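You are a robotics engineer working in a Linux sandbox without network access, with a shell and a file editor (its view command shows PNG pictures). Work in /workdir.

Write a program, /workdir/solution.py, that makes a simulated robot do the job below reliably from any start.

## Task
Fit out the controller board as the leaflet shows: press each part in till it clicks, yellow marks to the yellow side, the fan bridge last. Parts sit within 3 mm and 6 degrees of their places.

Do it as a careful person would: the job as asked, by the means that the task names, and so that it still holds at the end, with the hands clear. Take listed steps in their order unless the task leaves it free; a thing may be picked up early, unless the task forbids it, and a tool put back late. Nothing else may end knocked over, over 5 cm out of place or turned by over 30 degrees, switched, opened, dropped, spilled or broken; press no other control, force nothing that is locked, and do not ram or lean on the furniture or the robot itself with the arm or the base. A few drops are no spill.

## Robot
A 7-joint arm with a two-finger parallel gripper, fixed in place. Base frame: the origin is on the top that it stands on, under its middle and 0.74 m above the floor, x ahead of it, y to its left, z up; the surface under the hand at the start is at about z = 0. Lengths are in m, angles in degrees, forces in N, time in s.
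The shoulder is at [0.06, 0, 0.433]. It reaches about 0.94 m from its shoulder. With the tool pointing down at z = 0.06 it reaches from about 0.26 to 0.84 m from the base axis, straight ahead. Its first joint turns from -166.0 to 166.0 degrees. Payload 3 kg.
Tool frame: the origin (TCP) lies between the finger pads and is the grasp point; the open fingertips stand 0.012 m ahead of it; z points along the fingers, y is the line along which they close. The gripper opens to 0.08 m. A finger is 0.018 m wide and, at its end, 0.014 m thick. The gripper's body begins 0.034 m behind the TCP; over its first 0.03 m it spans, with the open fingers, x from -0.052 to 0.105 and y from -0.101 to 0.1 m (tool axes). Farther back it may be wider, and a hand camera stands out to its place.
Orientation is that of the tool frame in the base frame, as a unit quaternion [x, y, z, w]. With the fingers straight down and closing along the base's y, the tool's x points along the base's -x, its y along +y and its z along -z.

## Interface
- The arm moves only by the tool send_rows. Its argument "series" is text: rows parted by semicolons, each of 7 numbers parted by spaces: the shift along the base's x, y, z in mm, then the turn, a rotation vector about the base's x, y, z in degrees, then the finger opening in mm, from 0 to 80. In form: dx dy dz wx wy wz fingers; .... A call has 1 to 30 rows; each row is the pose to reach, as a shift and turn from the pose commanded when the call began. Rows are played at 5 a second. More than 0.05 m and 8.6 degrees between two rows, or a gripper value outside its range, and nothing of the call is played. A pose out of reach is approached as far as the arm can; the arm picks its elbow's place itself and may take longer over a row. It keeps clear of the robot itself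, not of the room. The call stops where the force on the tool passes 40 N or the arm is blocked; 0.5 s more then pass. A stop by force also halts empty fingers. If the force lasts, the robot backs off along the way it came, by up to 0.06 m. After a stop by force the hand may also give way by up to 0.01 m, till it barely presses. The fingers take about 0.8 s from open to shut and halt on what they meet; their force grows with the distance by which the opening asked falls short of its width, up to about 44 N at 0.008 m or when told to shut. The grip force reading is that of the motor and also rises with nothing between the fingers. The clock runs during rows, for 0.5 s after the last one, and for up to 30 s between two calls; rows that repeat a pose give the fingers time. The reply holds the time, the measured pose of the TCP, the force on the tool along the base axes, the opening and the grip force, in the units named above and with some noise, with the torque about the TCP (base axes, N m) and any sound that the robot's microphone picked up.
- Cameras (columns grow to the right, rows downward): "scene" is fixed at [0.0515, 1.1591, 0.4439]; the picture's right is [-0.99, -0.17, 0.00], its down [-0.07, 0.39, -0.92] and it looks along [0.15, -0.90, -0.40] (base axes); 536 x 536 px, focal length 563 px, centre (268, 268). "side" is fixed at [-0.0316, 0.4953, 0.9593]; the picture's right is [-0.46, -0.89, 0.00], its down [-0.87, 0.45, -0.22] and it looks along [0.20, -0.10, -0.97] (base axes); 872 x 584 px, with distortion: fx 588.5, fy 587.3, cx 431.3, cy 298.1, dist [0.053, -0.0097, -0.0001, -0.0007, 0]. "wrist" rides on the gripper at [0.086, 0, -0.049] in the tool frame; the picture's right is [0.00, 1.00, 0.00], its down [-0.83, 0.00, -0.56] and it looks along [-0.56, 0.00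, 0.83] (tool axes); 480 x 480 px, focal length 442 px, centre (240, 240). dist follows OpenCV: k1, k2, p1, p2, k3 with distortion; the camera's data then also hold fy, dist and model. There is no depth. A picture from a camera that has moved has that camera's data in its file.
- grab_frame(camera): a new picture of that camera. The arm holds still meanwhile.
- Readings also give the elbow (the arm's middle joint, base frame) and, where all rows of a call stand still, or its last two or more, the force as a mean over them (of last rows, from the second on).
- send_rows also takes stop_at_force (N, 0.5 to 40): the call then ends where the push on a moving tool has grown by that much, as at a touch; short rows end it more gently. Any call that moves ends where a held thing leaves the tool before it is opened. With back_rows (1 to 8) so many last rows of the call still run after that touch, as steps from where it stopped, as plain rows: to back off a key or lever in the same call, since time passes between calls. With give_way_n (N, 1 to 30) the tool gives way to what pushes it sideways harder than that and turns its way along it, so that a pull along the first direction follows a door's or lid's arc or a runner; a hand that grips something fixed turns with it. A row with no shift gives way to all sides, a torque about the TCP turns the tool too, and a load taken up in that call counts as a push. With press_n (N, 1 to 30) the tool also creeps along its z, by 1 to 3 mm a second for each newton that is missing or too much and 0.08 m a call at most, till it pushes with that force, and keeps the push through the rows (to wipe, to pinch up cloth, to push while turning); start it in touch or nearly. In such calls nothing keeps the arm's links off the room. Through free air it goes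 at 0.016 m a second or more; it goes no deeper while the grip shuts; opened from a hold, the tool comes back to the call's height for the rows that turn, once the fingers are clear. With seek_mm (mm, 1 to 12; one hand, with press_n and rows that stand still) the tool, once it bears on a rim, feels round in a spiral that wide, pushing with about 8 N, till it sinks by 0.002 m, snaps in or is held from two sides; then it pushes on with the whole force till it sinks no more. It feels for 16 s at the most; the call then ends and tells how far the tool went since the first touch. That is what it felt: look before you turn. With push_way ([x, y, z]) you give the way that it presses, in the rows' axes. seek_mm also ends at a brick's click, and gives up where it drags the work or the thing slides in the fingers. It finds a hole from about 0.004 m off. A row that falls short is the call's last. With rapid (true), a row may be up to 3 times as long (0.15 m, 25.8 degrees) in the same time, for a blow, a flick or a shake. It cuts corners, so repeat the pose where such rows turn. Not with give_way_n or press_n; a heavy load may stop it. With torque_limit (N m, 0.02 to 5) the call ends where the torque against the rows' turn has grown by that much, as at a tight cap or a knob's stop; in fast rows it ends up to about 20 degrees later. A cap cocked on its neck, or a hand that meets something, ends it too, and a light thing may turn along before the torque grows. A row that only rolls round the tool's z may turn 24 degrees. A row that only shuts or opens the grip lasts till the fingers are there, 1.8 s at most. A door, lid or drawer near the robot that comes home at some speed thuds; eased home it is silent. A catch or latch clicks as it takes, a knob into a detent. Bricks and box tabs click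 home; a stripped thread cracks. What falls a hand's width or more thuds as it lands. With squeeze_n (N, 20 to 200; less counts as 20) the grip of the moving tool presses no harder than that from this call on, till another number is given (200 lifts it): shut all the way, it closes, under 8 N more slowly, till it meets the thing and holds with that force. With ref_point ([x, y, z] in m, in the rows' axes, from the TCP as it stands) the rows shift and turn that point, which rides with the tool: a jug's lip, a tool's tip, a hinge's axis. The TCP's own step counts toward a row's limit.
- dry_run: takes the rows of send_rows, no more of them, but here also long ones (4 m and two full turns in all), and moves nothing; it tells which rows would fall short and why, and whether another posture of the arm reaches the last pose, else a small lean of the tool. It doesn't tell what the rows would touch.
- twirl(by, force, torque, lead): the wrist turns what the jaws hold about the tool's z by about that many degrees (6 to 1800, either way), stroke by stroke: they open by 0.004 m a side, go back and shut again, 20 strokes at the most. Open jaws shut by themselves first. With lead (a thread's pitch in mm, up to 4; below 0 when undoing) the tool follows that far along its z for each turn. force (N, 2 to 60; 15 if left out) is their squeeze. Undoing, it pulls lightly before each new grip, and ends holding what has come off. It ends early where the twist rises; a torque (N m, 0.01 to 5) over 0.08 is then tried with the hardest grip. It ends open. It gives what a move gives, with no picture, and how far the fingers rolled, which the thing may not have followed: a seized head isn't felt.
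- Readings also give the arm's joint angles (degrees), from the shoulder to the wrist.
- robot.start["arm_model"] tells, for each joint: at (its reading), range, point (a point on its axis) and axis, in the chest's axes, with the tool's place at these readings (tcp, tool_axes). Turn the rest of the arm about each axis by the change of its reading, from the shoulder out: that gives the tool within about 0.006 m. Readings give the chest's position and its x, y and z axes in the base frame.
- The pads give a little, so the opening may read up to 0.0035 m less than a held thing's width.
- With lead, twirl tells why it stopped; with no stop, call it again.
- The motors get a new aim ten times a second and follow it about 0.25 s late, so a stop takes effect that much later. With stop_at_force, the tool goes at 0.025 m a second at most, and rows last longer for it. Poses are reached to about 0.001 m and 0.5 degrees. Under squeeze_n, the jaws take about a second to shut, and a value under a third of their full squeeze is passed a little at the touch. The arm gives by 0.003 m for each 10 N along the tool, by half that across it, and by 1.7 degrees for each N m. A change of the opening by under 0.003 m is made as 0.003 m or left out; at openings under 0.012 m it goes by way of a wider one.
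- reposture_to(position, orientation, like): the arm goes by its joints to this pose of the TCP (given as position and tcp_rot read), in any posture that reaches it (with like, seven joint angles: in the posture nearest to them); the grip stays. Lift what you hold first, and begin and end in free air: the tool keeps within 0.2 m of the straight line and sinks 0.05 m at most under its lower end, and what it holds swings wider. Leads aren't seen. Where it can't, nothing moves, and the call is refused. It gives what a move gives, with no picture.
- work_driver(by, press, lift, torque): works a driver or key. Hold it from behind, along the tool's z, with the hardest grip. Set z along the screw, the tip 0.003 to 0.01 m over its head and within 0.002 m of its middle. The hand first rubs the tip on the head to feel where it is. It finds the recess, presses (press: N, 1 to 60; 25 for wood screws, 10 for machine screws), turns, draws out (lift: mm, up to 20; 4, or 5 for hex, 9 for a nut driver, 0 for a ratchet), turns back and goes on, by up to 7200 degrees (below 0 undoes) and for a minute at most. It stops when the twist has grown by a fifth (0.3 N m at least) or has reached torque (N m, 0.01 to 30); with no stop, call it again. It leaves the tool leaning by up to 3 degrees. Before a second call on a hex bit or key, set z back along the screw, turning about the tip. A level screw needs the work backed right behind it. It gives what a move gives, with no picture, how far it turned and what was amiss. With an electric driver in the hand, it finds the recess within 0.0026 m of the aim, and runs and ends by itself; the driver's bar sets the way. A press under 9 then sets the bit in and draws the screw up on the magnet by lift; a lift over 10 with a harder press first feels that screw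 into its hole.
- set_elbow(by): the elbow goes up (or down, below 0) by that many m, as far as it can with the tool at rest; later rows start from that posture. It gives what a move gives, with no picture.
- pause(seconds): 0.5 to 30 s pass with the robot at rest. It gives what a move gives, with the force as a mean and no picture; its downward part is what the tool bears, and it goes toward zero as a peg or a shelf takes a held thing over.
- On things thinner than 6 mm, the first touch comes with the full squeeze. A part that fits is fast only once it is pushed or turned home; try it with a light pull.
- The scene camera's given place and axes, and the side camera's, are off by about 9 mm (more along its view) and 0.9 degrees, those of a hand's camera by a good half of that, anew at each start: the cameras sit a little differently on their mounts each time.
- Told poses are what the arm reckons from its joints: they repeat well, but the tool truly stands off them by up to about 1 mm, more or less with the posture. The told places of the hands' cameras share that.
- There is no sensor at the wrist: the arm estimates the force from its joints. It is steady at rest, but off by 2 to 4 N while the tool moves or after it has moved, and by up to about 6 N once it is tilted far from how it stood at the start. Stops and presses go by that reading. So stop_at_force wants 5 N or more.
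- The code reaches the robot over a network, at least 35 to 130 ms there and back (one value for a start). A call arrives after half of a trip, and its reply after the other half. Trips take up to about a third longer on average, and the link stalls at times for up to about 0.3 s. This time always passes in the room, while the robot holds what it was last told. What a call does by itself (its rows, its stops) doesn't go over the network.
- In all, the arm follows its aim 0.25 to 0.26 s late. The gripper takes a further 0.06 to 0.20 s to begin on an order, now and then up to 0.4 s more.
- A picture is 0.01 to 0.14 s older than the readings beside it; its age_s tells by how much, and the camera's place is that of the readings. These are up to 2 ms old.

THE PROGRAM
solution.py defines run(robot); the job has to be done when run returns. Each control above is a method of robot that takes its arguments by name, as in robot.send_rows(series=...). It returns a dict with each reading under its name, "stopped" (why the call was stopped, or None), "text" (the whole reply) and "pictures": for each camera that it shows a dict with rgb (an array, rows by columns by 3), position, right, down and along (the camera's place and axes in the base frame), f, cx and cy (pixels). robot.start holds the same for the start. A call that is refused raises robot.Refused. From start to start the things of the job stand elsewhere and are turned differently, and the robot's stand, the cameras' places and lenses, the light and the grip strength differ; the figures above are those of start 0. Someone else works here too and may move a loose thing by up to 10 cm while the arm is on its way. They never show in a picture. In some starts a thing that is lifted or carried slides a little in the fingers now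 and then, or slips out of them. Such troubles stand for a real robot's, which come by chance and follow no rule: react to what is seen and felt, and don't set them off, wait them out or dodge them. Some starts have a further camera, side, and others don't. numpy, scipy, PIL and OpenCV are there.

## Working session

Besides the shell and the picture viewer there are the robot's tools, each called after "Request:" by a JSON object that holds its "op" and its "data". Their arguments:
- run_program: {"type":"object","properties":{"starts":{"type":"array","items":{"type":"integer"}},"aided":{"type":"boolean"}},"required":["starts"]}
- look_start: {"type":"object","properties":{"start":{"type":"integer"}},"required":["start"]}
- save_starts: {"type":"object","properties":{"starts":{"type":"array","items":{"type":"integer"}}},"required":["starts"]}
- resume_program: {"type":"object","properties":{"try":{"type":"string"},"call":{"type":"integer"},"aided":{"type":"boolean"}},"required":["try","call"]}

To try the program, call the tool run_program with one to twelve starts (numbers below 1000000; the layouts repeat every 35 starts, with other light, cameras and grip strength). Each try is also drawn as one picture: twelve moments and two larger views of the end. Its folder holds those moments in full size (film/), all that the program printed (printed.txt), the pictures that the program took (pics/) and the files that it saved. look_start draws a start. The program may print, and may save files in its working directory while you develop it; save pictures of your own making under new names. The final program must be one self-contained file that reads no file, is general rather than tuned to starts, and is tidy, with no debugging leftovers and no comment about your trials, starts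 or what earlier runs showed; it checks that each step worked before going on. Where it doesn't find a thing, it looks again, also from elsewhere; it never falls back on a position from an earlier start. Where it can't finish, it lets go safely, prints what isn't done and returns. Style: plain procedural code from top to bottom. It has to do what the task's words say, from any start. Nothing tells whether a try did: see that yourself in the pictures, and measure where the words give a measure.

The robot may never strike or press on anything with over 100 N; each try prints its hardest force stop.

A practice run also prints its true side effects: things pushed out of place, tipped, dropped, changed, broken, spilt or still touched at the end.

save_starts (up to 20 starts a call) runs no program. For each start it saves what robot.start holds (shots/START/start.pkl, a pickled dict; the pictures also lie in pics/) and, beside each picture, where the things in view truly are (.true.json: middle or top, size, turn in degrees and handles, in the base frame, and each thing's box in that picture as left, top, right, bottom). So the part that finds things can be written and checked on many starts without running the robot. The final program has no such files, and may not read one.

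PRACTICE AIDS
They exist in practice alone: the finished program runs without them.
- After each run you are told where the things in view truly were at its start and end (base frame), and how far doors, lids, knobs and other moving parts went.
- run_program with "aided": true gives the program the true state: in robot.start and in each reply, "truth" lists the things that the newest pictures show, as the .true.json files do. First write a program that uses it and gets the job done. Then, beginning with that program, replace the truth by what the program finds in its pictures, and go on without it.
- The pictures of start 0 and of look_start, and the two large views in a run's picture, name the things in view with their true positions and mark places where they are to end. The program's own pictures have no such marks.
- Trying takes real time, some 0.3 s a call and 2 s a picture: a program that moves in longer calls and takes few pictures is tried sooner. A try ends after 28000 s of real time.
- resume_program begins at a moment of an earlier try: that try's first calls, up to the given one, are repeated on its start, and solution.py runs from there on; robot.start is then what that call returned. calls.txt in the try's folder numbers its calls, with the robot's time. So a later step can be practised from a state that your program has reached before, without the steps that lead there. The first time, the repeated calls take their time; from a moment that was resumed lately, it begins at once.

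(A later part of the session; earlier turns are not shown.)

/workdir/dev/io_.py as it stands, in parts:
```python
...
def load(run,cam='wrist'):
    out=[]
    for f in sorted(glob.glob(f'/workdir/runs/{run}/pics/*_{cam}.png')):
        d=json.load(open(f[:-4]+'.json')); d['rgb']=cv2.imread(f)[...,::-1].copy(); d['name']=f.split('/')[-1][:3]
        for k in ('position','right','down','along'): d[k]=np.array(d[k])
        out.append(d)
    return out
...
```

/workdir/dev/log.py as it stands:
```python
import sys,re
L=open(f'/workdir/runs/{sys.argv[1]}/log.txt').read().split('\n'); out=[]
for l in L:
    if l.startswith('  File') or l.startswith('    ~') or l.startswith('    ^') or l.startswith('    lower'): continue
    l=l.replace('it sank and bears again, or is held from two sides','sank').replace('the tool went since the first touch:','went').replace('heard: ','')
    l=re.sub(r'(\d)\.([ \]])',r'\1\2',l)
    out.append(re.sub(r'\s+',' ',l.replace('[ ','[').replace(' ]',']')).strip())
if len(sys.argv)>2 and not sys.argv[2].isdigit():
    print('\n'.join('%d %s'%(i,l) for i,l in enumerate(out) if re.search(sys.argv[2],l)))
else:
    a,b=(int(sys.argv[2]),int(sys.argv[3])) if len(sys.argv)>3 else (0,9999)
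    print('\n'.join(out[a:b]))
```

```bash
cd /workdir; cat src/s9*.py; cat dev/trace.py dev/odd.py dev/lib.py dev/t20.py
```

```text
# ------------------------------------------------------------------------------------------------- handling the parts

def go_exactly(target):
    for _ in range(3):
        if not move(target, 12) or alike(target, tool_now(), 0.2, 0.35):
            break


def lower(depth, force, step=1.0):
    """Goes straight down by that depth or till the force has grown by that much. True if something was felt."""
    move(shift(z=-depth) @ tool_now(), step, stop_at_force=force)
    note('    lower %.1f' % depth, 'z %.2f' % tool_now()[2, 3], bool(world.reply['stopped'])) #D
    return bool(world.reply['stopped'])


def holding():
    return opening_now() > 2


def still_there(part, either_way):
    """Checks in a new picture that the part lies as expected, and corrects its place across the line of sight. Unless
    it may lie either way round, its yellow mark is checked too."""
    view, middle = among(take_picture(), others_than(part)), middle_of(part)
    sight = middle - camera_of(view)[:3, 3]
    pivot = pose(frame_along(sight / length(sight)), middle)
    x, y = grid(np.arange(-5, 5.1, 0.5), np.arange(-5, 5.1, 0.5))
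    frame, quality = track(part, view, part.pose @ spin(z=[0] if either_way else [0, 180]), np.c_[x, y] @ pivot[:3, :2].T,
                           pivot, [1, 1, 0.2, *np.array([1, 1, 2]) * min(1, 30 / part.kind.radius)])
    moved = apply(frame, part.kind.middle) - middle
    note('  check moved', moved.round(1), angle_between(frame, part.pose).round(), *TRACKED) #D
    keep([view], Record(kind=part.kind, pose=frame), 'check') #D
    if quality < 0.08 or length(moved) > 3 or angle_between(frame, part.pose) > 12:
        return False
    part.pose = pose(position=moved) @ part.pose
    return True


def pick_up(plan):
    """Takes the part by the planned grip and lifts it a little. False if it isn't in the hand then."""
    part, offset = plan.part, invert(plan.part.pose) @ plan.pick
    if not travel(hover(plan.pick), plan.opening):
        return False
    either_way = plan.purpose != 'seat' or not part.kind.keyed
    if not still_there(part, either_way) and cost_of_failures(plan.pick[None])[0] == 0:
        return False
    target = part.pose @ offset
    room = lowest(target, fingers(plan.opening)) - apply(part.pose, part.kind.corners)[:, 2].min()
    if move(shift(z=2) @ target, 8, stop_at_force=12):
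        go_exactly(shift(z=-0.7 * (room < 1.5)) @ target)
        part.in_hand = pose(position=(invert(tool_now()) @ target)[:3, 3] * [1, 0, 1]) @ invert(plan.grip)
        width = set_fingers(0)
        note('  grip %.1f of %.1f' % (width, plan.width), 'room %.1f' % room, 'off', (tool_now() - target)[:3, 3].round(1)) #D
        plan.firm &= abs(width + 0.8 - plan.width) < 2.5
        if holding() and (plan.firm or plan.purpose != 'seat'):
            world.held = part
            move(shift(z=18) @ tool_now(), 6)
            return True
        set_fingers(max(plan.opening, width + 5))
    note('! no grip', (tool_now() - target)[:3, 3].round(1)) #D
    move(hover(target), 10)
    return False


def look_in_hand():
    """Measures in a new picture how the part sits between the fingers, and gives the picture."""
    part, picture = world.held, take_picture()
    view, pads = among(picture, []), invert(part.in_hand) @ shift(z=8)
    part.pose = picture.tool @ part.in_hand
    frame, quality = fit_edges(part.kind.model, [view], part.pose, [0.3, 0.4, 0.3, 0.5, 1, 0.5], [4, 3, 2, 1.5, 1], pads)
    d = invert(pads) @ invert(part.pose) @ frame @ pads; note('  in hand', d[:3, 3].round(1), turn_vector(d).round(1), 'q %.2f' % quality) #D
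    keep([view], Record(kind=part.kind, pose=frame), 'hand') #D
    if quality > 0.1:
        part.pose, part.in_hand = frame, invert(picture.tool) @ frame
    return picture


def seen_goal(picture, goal):
    """A place on the board, corrected so that the board round it agrees with the picture."""
    view = among(picture, world.parts, slice(0))
    guess, pivot = slide_onto_edges(BOARD, view, world.board, 10), invert(world.board) @ goal
    frame, quality = fit_edges(BOARD, [view], guess, [2, 2, 1.5, 0.3, 0.3, 0.4], [5, 3, 2, 1.5, 1], pivot)
    d = invert(goal) @ frame @ pivot; note('  board', d[:3, 3].round(1), turn_vector(d).round(1), 'q %.2f' % quality) #D
    keep([view], Record(kind=Record(model=BOARD, middle=pivot[:3, 3], radius=25, name='board'), pose=frame), 'board') #D
    return frame @ pivot if quality > 0.12 else goal


def let_go():
    part = world.held
    part.pose, part.sure, world.held = tool_now() @ part.in_hand, False, None
    set_fingers(released(opening_now() + 0.8))
    move(hover(tool_now()), 10)


def put_down(plan):
    """Lowers the part till it touches, and leaves it there."""
    if move(shift(z=5) @ plan.goal @ invert(world.held.in_hand), 4, stop_at_force=10):
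        lower(11, 6, 0.7)
    let_go()


def press_home(part):
    """Presses with the shut fingertips on a part that stands in its slot. True if it clicks or is all the way in."""
    kind, clicks = part.kind, world.clicks
    depth, top = -kind.corners[:, 2].min(), kind.corners[:, 2].max()
    for _ in range(2):
        tools = pose(position=apply(part.pose, (0, 0, top))) @ tool_pose(np.arange(0, 360, 15), 0) @ shift(z=-12)
        cost = cost_of_room(tools, 0, obstacles(part)) + cost_of_reach(tools) + 0.02 * angle_between(tools, tool_now())
        tool = tools[cost.argmin()]
        if cost.min() == np.inf or not travel(shift(z=depth + 20) @ tool, 0):
            return False
        go_exactly(shift(z=depth + 4) @ tool)
        standing = lower(depth + 8, 6) and -2 < (tool_now() - tool)[2, 3] < depth + 1.5
        note('  touch at %.1f' % (tool_now() - tool)[2, 3]) #D
        if standing:
            lower(depth + 16, 34)
        height = (tool_now() - tool)[2, 3]
        note('  pressed to %.1f' % height, world.clicks - clicks) #D
        move(shift(z=depth + 20) @ tool, 10)
        if not standing or world.clicks > clicks:
            return standing
    return abs(height) < 1.5


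def height_over(goal):
    return (tool_now() @ world.held.in_hand - goal)[2, 3]


def feel_in(goal, depth):
    """Feels for the slot with the held part and presses it in. A fuse may fold over between the pads if it's rubbed
    about, so the mouth of its slot is first found by dipping it here and there."""
    part = world.held
    starts, heights = shift(z=depth + 1.5) @ goal @ shift(y=[0, 1.3, -1.3]) @ invert(part.in_hand), []
    for start in starts if 'fuse' in part.kind.name else []:
        go_exactly(start)
        lower(4.5, 6, 0.6)
        heights.append(height_over(goal) + 0.3 * bool(heights))
        note('  dipped to %.1f' % height_over(goal)) #D
        move(shift(z=depth + 1.5 - height_over(goal)) @ tool_now())
    go_exactly(starts[np.argmin(heights or [0])])
    send(rows_text(tool_now(), np.array([tool_now()] * 10), 0), press_n=30, seek_mm=2.5, push_way=[0, 0, -1])


def insert(plan):
    """Brings the held part into its slot and presses it home. False if it's still in the hand after that."""
    part, depth = world.held, -world.held.kind.corners[:, 2].min()
    for twist in (0, 1, -1):
        go_exactly(shift(z=depth + 4) @ plan.goal @ invert(part.in_hand))
        if not holding():
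            break
        goal, clicks = seen_goal(look_in_hand(), plan.goal), world.clicks
        if not fits(plan):
            break
        feel_in(goal @ spin(z=twist * 50 / part.kind.radius), depth)
        note('  sought to', (invert(goal) @ tool_now() @ part.in_hand)[:3, 3].round(1), 'of', depth, 'clicks', world.clicks - clicks, 'width %.1f' % opening_now()) #D
        if holding() and (world.clicks > clicks or height_over(goal) < depth - 1.5):
            let_go()
            part.pose = goal
            part.sure = part.seated = world.clicks > clicks or press_home(part)
            return True
        move(shift(z=max(4, depth + 4 - height_over(goal))) @ tool_now())
    return False


def fits(plan):
    """Whether the hand has room at the planned place, as the part sits in it now."""
    tool = plan.goal @ invert(world.held.in_hand)
    return clearance(tool[None], hand(opening_now()), obstacles(world.held), 2)[0] > -1.5 and reachable(tool[None])[0][0]


def carry_out(plan, seat):
    """Brings the part to the planned place. If that fails, finds another for the grip as it is, or puts it back."""
    part, back = plan.part, Record(purpose='back', goal=plan.part.pose, firm=False)
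    note('plan', part.kind.name, describe(plan), 't=%.0f' % world.reply['time_s']) #D
    if not pick_up(plan):
        world.failures.append(plan.pick)
    for attempt in range(4):
        if not world.held:
            break
        arrived = holding() and travel(shift(z=18) @ plan.goal @ invert(part.in_hand))
        if arrived and plan.purpose == 'stand':
            look_in_hand()
        if not holding():
            note('! dropped') #D
            part.pose, world.held = pose(position=[*tool_now()[:2, 3], KIT_TOP]), None
        elif plan is back or arrived and plan.purpose != 'seat' and fits(plan):
            put_down(plan)
        elif not (arrived and plan.purpose == 'seat' and insert(plan)) and holding():
            world.failures.append(plan.place)
            grip = Record(width=opening_now(), opening=0, frame=tool_now() @ part.in_hand, firm=True,
                          poses=invert(part.in_hand)[None], cost=np.zeros(1))
            plan = attempt < 2 and best_plan(part, [grip], None if plan.purpose == 'seat' else seat) or back
            note('! replan', 'back' if plan is back else describe(plan)) #D
    if world.held:
        let_go()
    if not part.seated:
        find_again(part)


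def fit(name, seat):
    """Brings a part of this kind into its seat, in as many moves as it takes."""
    world.failures, world.laid = [], 0
    for _ in range(14):
        part = find(name)
        if not part:
            return False
        plan = plan_for(part, seat)
        if plan:
            carry_out(plan, seat)
            world.laid = (world.laid + 1) * (plan.purpose == 'lay')
            if part.seated:
                return True
            continue
        other = in_the_way_of(part, seat)
        note('! no plan for', name, where(part.pose), 'in the way', other and other.kind.name) #D
        plan = other and other.sure and plan_for(other, None, part)
        if plan:
            carry_out(plan, None)
        else:
            inspect(other or part)
    return False


def explore():
    """Finds the board, what stands round it, and the loose parts. False if the board isn't found."""
    pictures = learn_scene() or learn_scene()
    if not pictures:
        return False
    learn_white(pictures)
    foot = find_leaflet(pictures)
    world.leaflet = world.board @ shift(y=240) if foot is None else foot
    if foot is not None:
        world.furniture[1] = leaflet_solids(foot @ shift(y=-3), 215)
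    world.furniture.append(cloth_solids(pictures))
    dump(pictures) #D
    survey(pictures)
    return True


def run(robot):
    connect(robot)
    prepare_kinds()
    undone = list(STEPS)
    if explore():
        while undone and fit(undone[0][0], undone[0][1:]):
            undone.pop(0)
    move(shift(z=max(0, 200 - tool_now()[2, 3])) @ tool_now(), opening=80, stop_at_force=15)
    print('Not fitted: ' + ', '.join(step[0] for step in undone) if undone else 'All parts are fitted.')


LOG, TILES = open('log.txt', 'w'), []
def note(*items):
    print(*items, '[p%d t%d]' % (len(SHOTS) - 1, len(TILES)) if str(items[0]).startswith(('plan', '  seen', '  check', '  in hand', '!')) else '', file=LOG, flush=True)
TRACKED = [0, 0]
def trace_reply():
    r = world.reply; extra = [l for l in r['text'].split('\n') if l.startswith(('heard', 'the tool went')) or 'reach' in l or 'short' in l]
    if r['stopped'] or extra: note('   >', (r['stopped'] or '').split(';')[0][8:90], ' | '.join(extra)[:200], np.round(r['ft_force']))
def where(T):
    d = invert(world.board) @ T
    return '(%.1f %.1f %.1f) tilt %.0f' % (*d[:3, 3], tilt_of(d))
def describe(plan):
    B = invert(world.board); a, b = B @ plan.pick, B @ plan.place
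    st = lambda T: (180 - tilt_of(T)) * np.sign(T[2, 0] + 1e-9)
    return '%s w%.0f o%.0f c%.1f pick %+.0f place %+.0f at %s' % (plan.purpose, plan.width, plan.opening, plan.cost, st(a), st(b), where(plan.goal))
def keep(views, part, tag):
    for p in views:
        size = 200; c = apply(seen_from(p, part.pose), part.kind.middle); half = part.kind.radius * 1.25 * p.focal / max(c[2], 30); o = project(p, c) - half; sc = size / 2 / half
        im = (255 * (np.clip(p.image, 0, 255)[..., ::-1] / 255.) ** 0.7).astype(np.uint8)
        im = cv2.warpAffine(im, np.float32([[sc, 0, (0.5 - o[0]) * sc - 0.5], [0, sc, (0.5 - o[1]) * sc - 0.5]]), (size, size), flags=cv2.INTER_CUBIC)
        for q in visible_edges(part.kind.model, p, seen_from(p, part.pose))[1]:
            cv2.circle(im, tuple(np.round(((q - o + 0.5) * sc - 0.5) * 16).astype(int)), 6, (255, 0, 255), -1, cv2.LINE_AA, 4)
        s = '%d %s p%d' % (len(TILES), tag, len(SHOTS) - 1)
        cv2.putText(im, s, (2, 12), 0, 0.42, (0, 0, 0), 3); cv2.putText(im, s, (2, 12), 0, 0.42, (255, 255, 255), 1)
        cv2.imwrite('tile%03d.jpg' % len(TILES), im); TILES.append(tag)
def dump(pictures):
    import pickle
    pickle.dump(dict(error=world.camera_error, board=world.board, told=[p.told for p in pictures], white=world.white, leaflet=world.leaflet), open('scene.pkl', 'wb'))
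SHOTS, TRUTH = [], []
def take_picture():
    import pickle, sys
    r = world.robot.grab_frame(camera='wrist'); picture = read_picture(r['pictures']['wrist']); TRUTH[:] = r.get('truth') or []
    f = sys._getframe(1); loc = f.f_locals
    st = {k: v for k, v in vars(world).items() if k not in ('robot', 'parts', 'held', 'reply', 'arm')}
    st['reply'] = {k: v for k, v in world.reply.items() if k not in ('pictures', 'truth')}
    st['parts'] = [{**{k: v for k, v in vars(p).items() if k not in ('views', 'kind')}, 'views': None, 'kind': p.kind.name, 'held': p is world.held, 'this': p is loc.get('part')} for p in world.parts]
    st['caller'] = f.f_code.co_name; st['told'] = picture.told; st['truth'] = list(TRUTH)
    pickle.dump(st, open('state%03d.pkl' % len(SHOTS), 'wb')); SHOTS.append(0)
    return picture
_run = run
def run(robot):
    import time, traceback, pickle
    np.set_printoptions(precision=2, suppress=True, linewidth=200)
    try:
        _run(robot)
    except Exception:
        traceback.print_exc(file=LOG); print('CRASH', traceback.format_exc()[-300:])
    note('cpu %.0f' % time.process_time()); LOG.flush()
_fit = fit
def fit(name, seat):
    import traceback
    try: ok = _fit(name, seat)
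    except Exception:
        traceback.print_exc(file=LOG); print('CRASH', traceback.format_exc()[-200:]); ok = False; world.held = None
        set_fingers(40); move(shift(z=60) @ tool_now())
    if not ok:
        note('! FAILED', name); print('FAILED', name)
        world.parts.append(Record(kind=KINDS[name], pose=shift(z=-500), sure=True, seated=True, merit=0, views=None))
    return True
import sys,re,glob,subprocess,os
SKIP=os.environ.get('SKIP','@'); cur=''
for run in sorted(sum([glob.glob(f'/workdir/runs/{a}*') if '_' not in a else [f'/workdir/runs/{a}'] for a in sys.argv[1:]],[])):
    run=run.split('/')[-1]
    L=subprocess.run(['python','/workdir/dev/log.py',run],capture_output=True,text=True).stdout.split('\n'); print('==',run); line=''
    def nums(s): return [float(x) for x in re.findall(r'-?\d+\.?\d*',s)]
    for i,l in enumerate(L):
        tag=(re.findall(r'\[p\d+ t\d+\]',l)+[''])[0]; odd=None
        if l.startswith('plan'): cur=l
        if SKIP in cur[:20]: continue
        if l.startswith('plan'):
            m=re.match(r'plan (.*?) (seat|stand|lay) ',l); line+=' '+''.join(w[0] for w in m[1].split())+m[1].split()[-1][1]+':'+m[2][:2].replace('se','S').replace('st','u').replace('la','l')
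        elif l.startswith('!') or l.startswith('Trace') or 'Error' in l: odd=l
        elif l.startswith('in hand'):
            n=nums(l)
            if max(map(abs,n[:3]))>2 or abs(n[4])>6: odd='hand %s %s %s'%(n[0:3:2],n[4],tag)
        elif l.startswith('check'):
            n=nums(l)
            if sum(x*x for x in n[:3])>9 or n[3]>12: odd='check %s %s'%(n[:4],tag)
        elif l.startswith('grip'):
            n=nums(l)
            if abs(n[0]+0.8-n[1])>2.5: odd=l[:18]
        elif l.startswith('seen') and 'UNSURE' in l and max(nums(l.split('merit')[1].split(']')[0]))>100: odd=re.sub(r'merit.*UNSURE','UNSURE',l)
        elif l.startswith('>') and not re.match(r'> in row \d+: (sank|the force on the tool changed)',l): odd=l[:90]
        elif l.startswith('sought') and 'clicks 0' in l: odd=l
        elif l.startswith('pressed') and l.endswith(' 0'): odd=l
        if odd: print(line,'\n   ',i,odd) if line else print('   ',i,odd); line=''
    print(line)
import glob,pickle,re,sys,time,os
for _f in sorted(glob.glob('/workdir/src/s*.py')): exec(compile(open(_f).read(),_f,'exec'))
from io_ import load,dataset
def note(*a): print(*a)
def keep(*a): pass
TRACKED=[0,0]
_rp=read_picture
def read_picture(shot,opening,position=None):
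    axes=np.array([shot['right'],shot['down'],shot['along']]).T; keep_=world.reply
    if position is None: position=(pose(axes,1000*np.array(shot['position']))@invert(CAMERA))[:3,3]/1000
    world.reply=dict(position=position,tcp_rot=[0,1,0,0],gripper_width=opening/1000); p=_rp(shot); world.reply=keep_; return p
def where(T): d=invert(world.board)@T; return '(%.1f %.1f %.1f) tilt %.0f'%(*d[:3,3],tilt_of(d))
import vis0
np.set_printoptions(precision=2,suppress=True,linewidth=200)
def truth(layout):
    blk=open('/workdir/all.txt').read().split('--- ')[1+layout%35].split('\n')[1:]; out=[]
    for l in blk:
        m=re.match(r'\s*(.*?) (\[.*?\]) (\[.*?\]) (\S+) (\S+) (\[.*?\])',l)
        if m: out.append(Record(name=m[1],p=1000*np.array(eval(m[2])),yaw=float(m[4]),tilt=float(m[5]),kind=([k for k in KINDS if all(w in m[1] for w in k.split())]+[None])[0]))
    return out
def setup(n):
    connect(Record(start=pickle.load(open(f'/workdir/shots/{n%35}/start.pkl','rb'))))
def survey_set(run):
    n=int(run.split('start')[1]); setup(n); s=pickle.load(open(f'/workdir/runs/{run}/scene.pkl','rb'))
    world.camera_error,world.board=s['error'],s['board']; P=[read_picture(v,80) for v in load(run)]
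    world.furniture=[board_solids()]
    return [p for p in P if any(abs(p.told-t)[:3,:3].max()<0.003 and abs(p.told-t).max()<7 for t in s['told'])],truth(n),P
def bgr(p,g=0.7): return (255*(np.clip(p.image,0,255)[...,::-1]/255.)**g).astype(np.uint8).copy()
def draw(im,p,model,T,col=(255,0,255),sc=1,o=(0,0)):
    for q in visible_edges(model,p,seen_from(p,T))[1]: cv2.circle(im,tuple(np.round(((q-o+0.5)*sc-0.5)*16).astype(int)),10,col,-1,cv2.LINE_AA,4)
def crop(p,model,T,mm=24,size=200,pt=None,edges=True):
    c=apply(seen_from(p,T),(model.low.min(0)+model.high.max(0))/2 if pt is None else pt); half=mm*p.focal/max(c[2],30); o=project(p,c)-half; sc=size/2/half
    im=cv2.warpAffine(bgr(p),np.float32([[sc,0,(0.5-o[0])*sc-0.5],[0,sc,(0.5-o[1])*sc-0.5]]),(size,size),flags=cv2.INTER_CUBIC)
    if edges: draw(im,p,model,T,sc=sc,o=o)
    return im
def text(im,s,y=12): cv2.putText(im,s,(2,y),0,0.42,(0,0,0),3); cv2.putText(im,s,(2,y),0,0.42,(255,255,255),1); return im
R14=sorted(os.path.basename(f) for f in glob.glob('/workdir/runs/014_*'))
def kinds():
    import hashlib,inspect
    s=open('/workdir/src/s7_search.py').read(); key=hashlib.md5((open('/workdir/src/s2_models.py').read()+s[:s.index('def skins_seen')]).encode()).hexdigest()[:8]; f=f'/tmp/kinds_{key}.pkl'
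    if not os.path.exists(f): prepare_kinds(); pickle.dump(KINDS,open(f,'wb'))
    KINDS.update(pickle.load(open(f,'rb')))
def kind_of(name): return KINDS[[k for k in KINDS if all(w in name for w in k.split())][0]]

def restore(run,i):
    """State at picture i of a run; gives (picture, the part in question)."""
    import json
    setup(int(run.split('start')[1])); st=pickle.load(open(f'/workdir/runs/{run}/state{i:03d}.pkl','rb'))
    parts=st.pop('parts'); vars(world).update(st); world.parts=[Record(**{**p,'kind':KINDS[p['kind']]}) for p in parts]
    world.held=([p for p in world.parts if p.held]+[None])[0]
    return picture_of(run,i),([p for p in world.parts if p.this]+[world.held])[0]
def picture_of(run,i):
    import json
    st=pickle.load(open(f'/workdir/runs/{run}/state{i:03d}.pkl','rb'))
    f=sorted(glob.glob(f'/workdir/runs/{run}/pics/*_wrist.png'),key=lambda f:int(os.path.basename(f).split('_')[0]))[1+i]
    d=json.load(open(f[:-4]+'.json')); d['rgb']=cv2.imread(f)[...,::-1].copy()
    assert length(1000*np.array(d['position'])-st['told'][:3,3])<7
    return read_picture(d,1000*st['reply']['gripper_width'],st['reply']['position'] if int(run[:3])>23 else None)
def sheet(ims,c=7):
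    ims=list(ims); c=min(c,len(ims)); ims+=[ims[0]*0]*(-len(ims)%c)
    cv2.imwrite('/workdir/pics/a.png',np.vstack([np.hstack(ims[i:i+c]) for i in range(0,len(ims),c)]))
def states(run,caller=None):
    for f in sorted(glob.glob(f'/workdir/runs/{run}/state*.pkl')):
        st=pickle.load(open(f,'rb'))
        if caller in (None,st['caller']): yield int(f[-7:-4]),st
def true_of(kind,point):
    c=[t for t in world.truth if all(w in t['name'] for w in kind.name.split())]
    return min(c,key=lambda t:length(1000*np.array(t['centre'])-point)) if c else None
def runs(*pre): return sorted(os.path.basename(f) for p in pre for f in glob.glob(f'/workdir/runs/{p}*'))
def short(kind): return ''.join(w[0] for w in kind.name.split())+kind.name.split()[-1][1]
from lib import *
kinds()
run,a,b=sys.argv[1],int(sys.argv[2]),int(sys.argv[3])
restore(run,b); end=tool_now(); jend=joints_now(); restore(run,a); start=tool_now()
if len(sys.argv)>4: start=shift(z=18)@shift(z=-22)@start@shift(z=22)
print('leaflet',world.leaflet[:3,3],turn_vector(world.leaflet)); print(start[:3,3],start[:3,2],end[:3,3],end[:3,2])
j1=inverse(end[None])[0][0]; print('from',joints_now(),'plan end',j1,'real end',jend)
P=route(start,joints_now(),end,j1,hand(30)); print(len(P)); J,ok=inverse(P); _,pts,_=forward(J)
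for i in range(0,len(P),2): print(i,P[i][:3,3].round(),P[i][:3,2],J[i].round(),ok[i],'wrist',pts[i,5].round(),'gap',forearm_clearance(J[i:i+1]).round())
```

```bash
cd /workdir; export OMP_NUM_THREADS=1 OPENBLAS_NUM_THREADS=1; ls runs | tail -30; for r in 027_start32 027_start4 027_start6; do echo == $r; python dev/log.py $r 'blocked|reach|reposed|no route' | cut -c1-260; done
```

```text
017_start2
018_start0
018_start2
019_start0
020_start0
020_start2
021_start2
022_start0
023_start0
024_start0
024_start13
024_start2
025_start0
025_start13
025_start2
026_start2
027_start1
027_start11
027_start16
027_start26
027_start29
027_start3
027_start32
027_start4
027_start5
027_start6
027_start7
027_start9
028_start1
029_start1
== 027_start32
613 > in row 17: the arm was blocked (forearm on something outside) [-1 -2 2]
618 > in row 23: the arm was blocked (forearm on something outside) [0 0 2]
619 ! reposed None [p176 t204]
== 027_start4
450 > in row 17: the arm was blocked [1 2 1]
451 ! reposed None [p140 t173]
546 > in row 23: the arm was blocked (forearm on something outside) [2 2 0]
547 ! reposed the force on the tool passed its limit at 54 N (the readings are from after the stop); the commanded pose is now the measured one [p159 t198]
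== 027_start6
93 ! no route [p57 t49]
95 ! no route [p57 t49]
97 ! no route [p57 t49]
400 > out of reach, approached as far as the arm can: row 10 (row 10: joint 5, 6 at its end (1 is at the shoulder); short by 0.004 m and 3.0 degrees) [3 0 1]
402 > out of reach, approached as far as the arm can: row 12 (row 12: joint 5, 6 at its end (1 is at the shoulder); short by 0.007 m and 8.0 degrees) [0 -0 -0]
404 ! no route [p140 t143]
405 > out of reach, approached as far as the arm can: row 11 (row 11: joint 5, 6 at its end (1 is at the shoulder); short by 0.03 m and 7.0 degrees) [1 -1 -1]
408 > out of reach, approached as far as the arm can: row 26 (row 26: joint 6, 7 at its end (1 is at the shoulder); short by 0.002 m and 4.0 degrees) [1 -2 -1]
409 ! no route [p141 t143]
410 ! no route [p141 t143]
411 > out of reach, approached as far as the arm can: row 11 (row 11: joint 5, 6 at its end (1 is at the shoulder); short by 0.01 m and 2.0 degrees) [1 -1 0]
```

```bash
cd /workdir; ls runs/027_start32 | head -8; head -c 1500 runs/027_start32/calls.txt; wc runs/027_start32/calls.txt; cat dev/log.py; python - <<'E'
import pickle
s=pickle.load(open('/workdir/shots/0/start.pkl','rb'))
print(s['arm_model']); print(s['text'])
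E
```

```text
calls.txt
film
film.png
log.txt
pics
printed.txt
scene.pkl
solution.py
1 15.2 s send_rows
2 18.2 s send_rows
3 18.3 s grab_frame
4 22.2 s send_rows
5 22.2 s grab_frame
6 24.7 s send_rows
7 24.7 s grab_frame
8 27.9 s send_rows
9 27.9 s grab_frame
10 29.6 s send_rows
11 29.6 s grab_frame
12 32.2 s send_rows
13 32.2 s grab_frame
14 34.3 s send_rows
15 34.3 s grab_frame
16 37.2 s send_rows
17 37.2 s grab_frame
18 41.7 s send_rows
19 41.7 s grab_frame
20 46.1 s send_rows
21 46.2 s grab_frame
22 78.7 s send_rows
23 78.8 s grab_frame
24 83.6 s send_rows
25 83.6 s grab_frame
26 95.0 s send_rows
27 95.1 s grab_frame
28 97.8 s send_rows
29 98.6 s send_rows
30 99.3 s send_rows
31 100.1 s send_rows
32 101.4 s send_rows
33 102.5 s send_rows
34 107.4 s send_rows
35 107.4 s grab_frame
36 109.1 s send_rows
37 112.6 s send_rows
38 113.7 s send_rows
39 115.1 s send_rows
40 117.3 s send_rows
41 117.3 s grab_frame
42 121.5 s send_rows
43 121.6 s grab_frame
44 132.6 s send_rows
45 132.7 s grab_frame
46 135.3 s send_rows
47 136.1 s send_rows
48 136.9 s send_rows
49 137.7 s send_rows
50 139.0 s send_rows
51 140.2 s send_rows
52 146.8 s send_rows
53 147.6 s send_rows
54 148.3 s send_rows
55 149.1 s send_rows
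56 149.1 s grab_frame
57 150.3 s send_rows
58 151.1 s send_rows
59 151.8 s send_rows
60 158.2 s send_rows
61 159.5 s send_rows
62 161.1 s send_rows
63 163.2 s send_rows
64 163.2 s grab_frame
65 165.1 s send_rows
66 165.2 s grab_frame
67 174.1 s send_rows
68 174.1 s grab_frame
69 176.8 s send_rows
70 177.5 s send_rows
71 178.3 s send_rows
72 179.0 s send_rows
73 180 1754  7016 40570 runs/027_start32/calls.txt
import sys,re
L=open(f'/workdir/runs/{sys.argv[1]}/log.txt').read().split('\n'); out=[]
for l in L:
    if l.startswith('  File') or l.startswith('    ~') or l.startswith('    ^') or l.startswith('    lower'): continue
    l=l.replace('it sank and bears again, or is held from two sides','sank').replace('the tool went since the first touch:','went').replace('heard: ','')
    l=re.sub(r'(\d)\.([ \]])',r'\1\2',l)
    out.append(re.sub(r'\s+',' ',l.replace('[ ','[').replace(' ]',']')).strip())
if len(sys.argv)>2 and not sys.argv[2].isdigit():
    print('\n'.join('%d %s'%(i,l) for i,l in enumerate(out) if re.search(sys.argv[2],l)))
else:
    a,b=(int(sys.argv[2]),int(sys.argv[3])) if len(sys.argv)>3 else (0,9999)
    print('\n'.join(out[a:b]))
{'at': [42.35, -10.69, 1.88, 151.41, 0.52, 39.27, 43.79], 'range': [[-164.0, 164.0], [-99.0, 99.0], [-164.0, 164.0], [6.0, 174.0], [-164.0, 164.0], [-33.0, 179.0], [-209.0, 119.0]], 'point': [[0.06, 0.0, 0.0], [0.06, 0.0, 0.0], [0.0167, -0.0395, 0.3105], [0.0747, 0.0171, 0.3258], [0.2959, 0.23, 0.0808], [0.2959, 0.23, 0.0808], [0.3594, 0.2909, -0.0262]], 'axis': [[0.0, 0.0, 1.0], [-0.6736, 0.7391, 0.0], [-0.1371, -0.125, 0.9826], [-0.6971, 0.717, -0.0061], [0.4572, 0.4379, -0.7741], [-0.692, 0.7219, -0.0003], [0.0003, -0.0001, -1.0]], 'slides': [False, False, False, False, False, False, False], 'tcp': [0.3594, 0.2909, -0.1262], 'tool_axes':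 [[-1.0, 0.0, -0.0003], [0.0, 1.0, -0.0001], [0.0003, -0.0001, -1.0]]}
time_s: 0.0
position: [0.3592, 0.2908, 0.307]
tcp_rot: [0.0, 1.0, 0.0, 0.0]
ft_force: [0.0, 0.0, 0.0]
torque: [0.0, 0.0, 0.0]
gripper_width: 0.0801
grip_force: 0.1
joint angles: [42.3, -10.7, 1.9, 151.4, 0.5, 39.3, 43.8]
elbow: [0.0749, 0.017, 0.7589]
chest position: [0.0001, 0.0, 0.4329]
chest axes: [[1.0, 0.0004, 0.0], [-0.0004, 1.0, 0.0], [0.0, 0.0, 1.0]]
```

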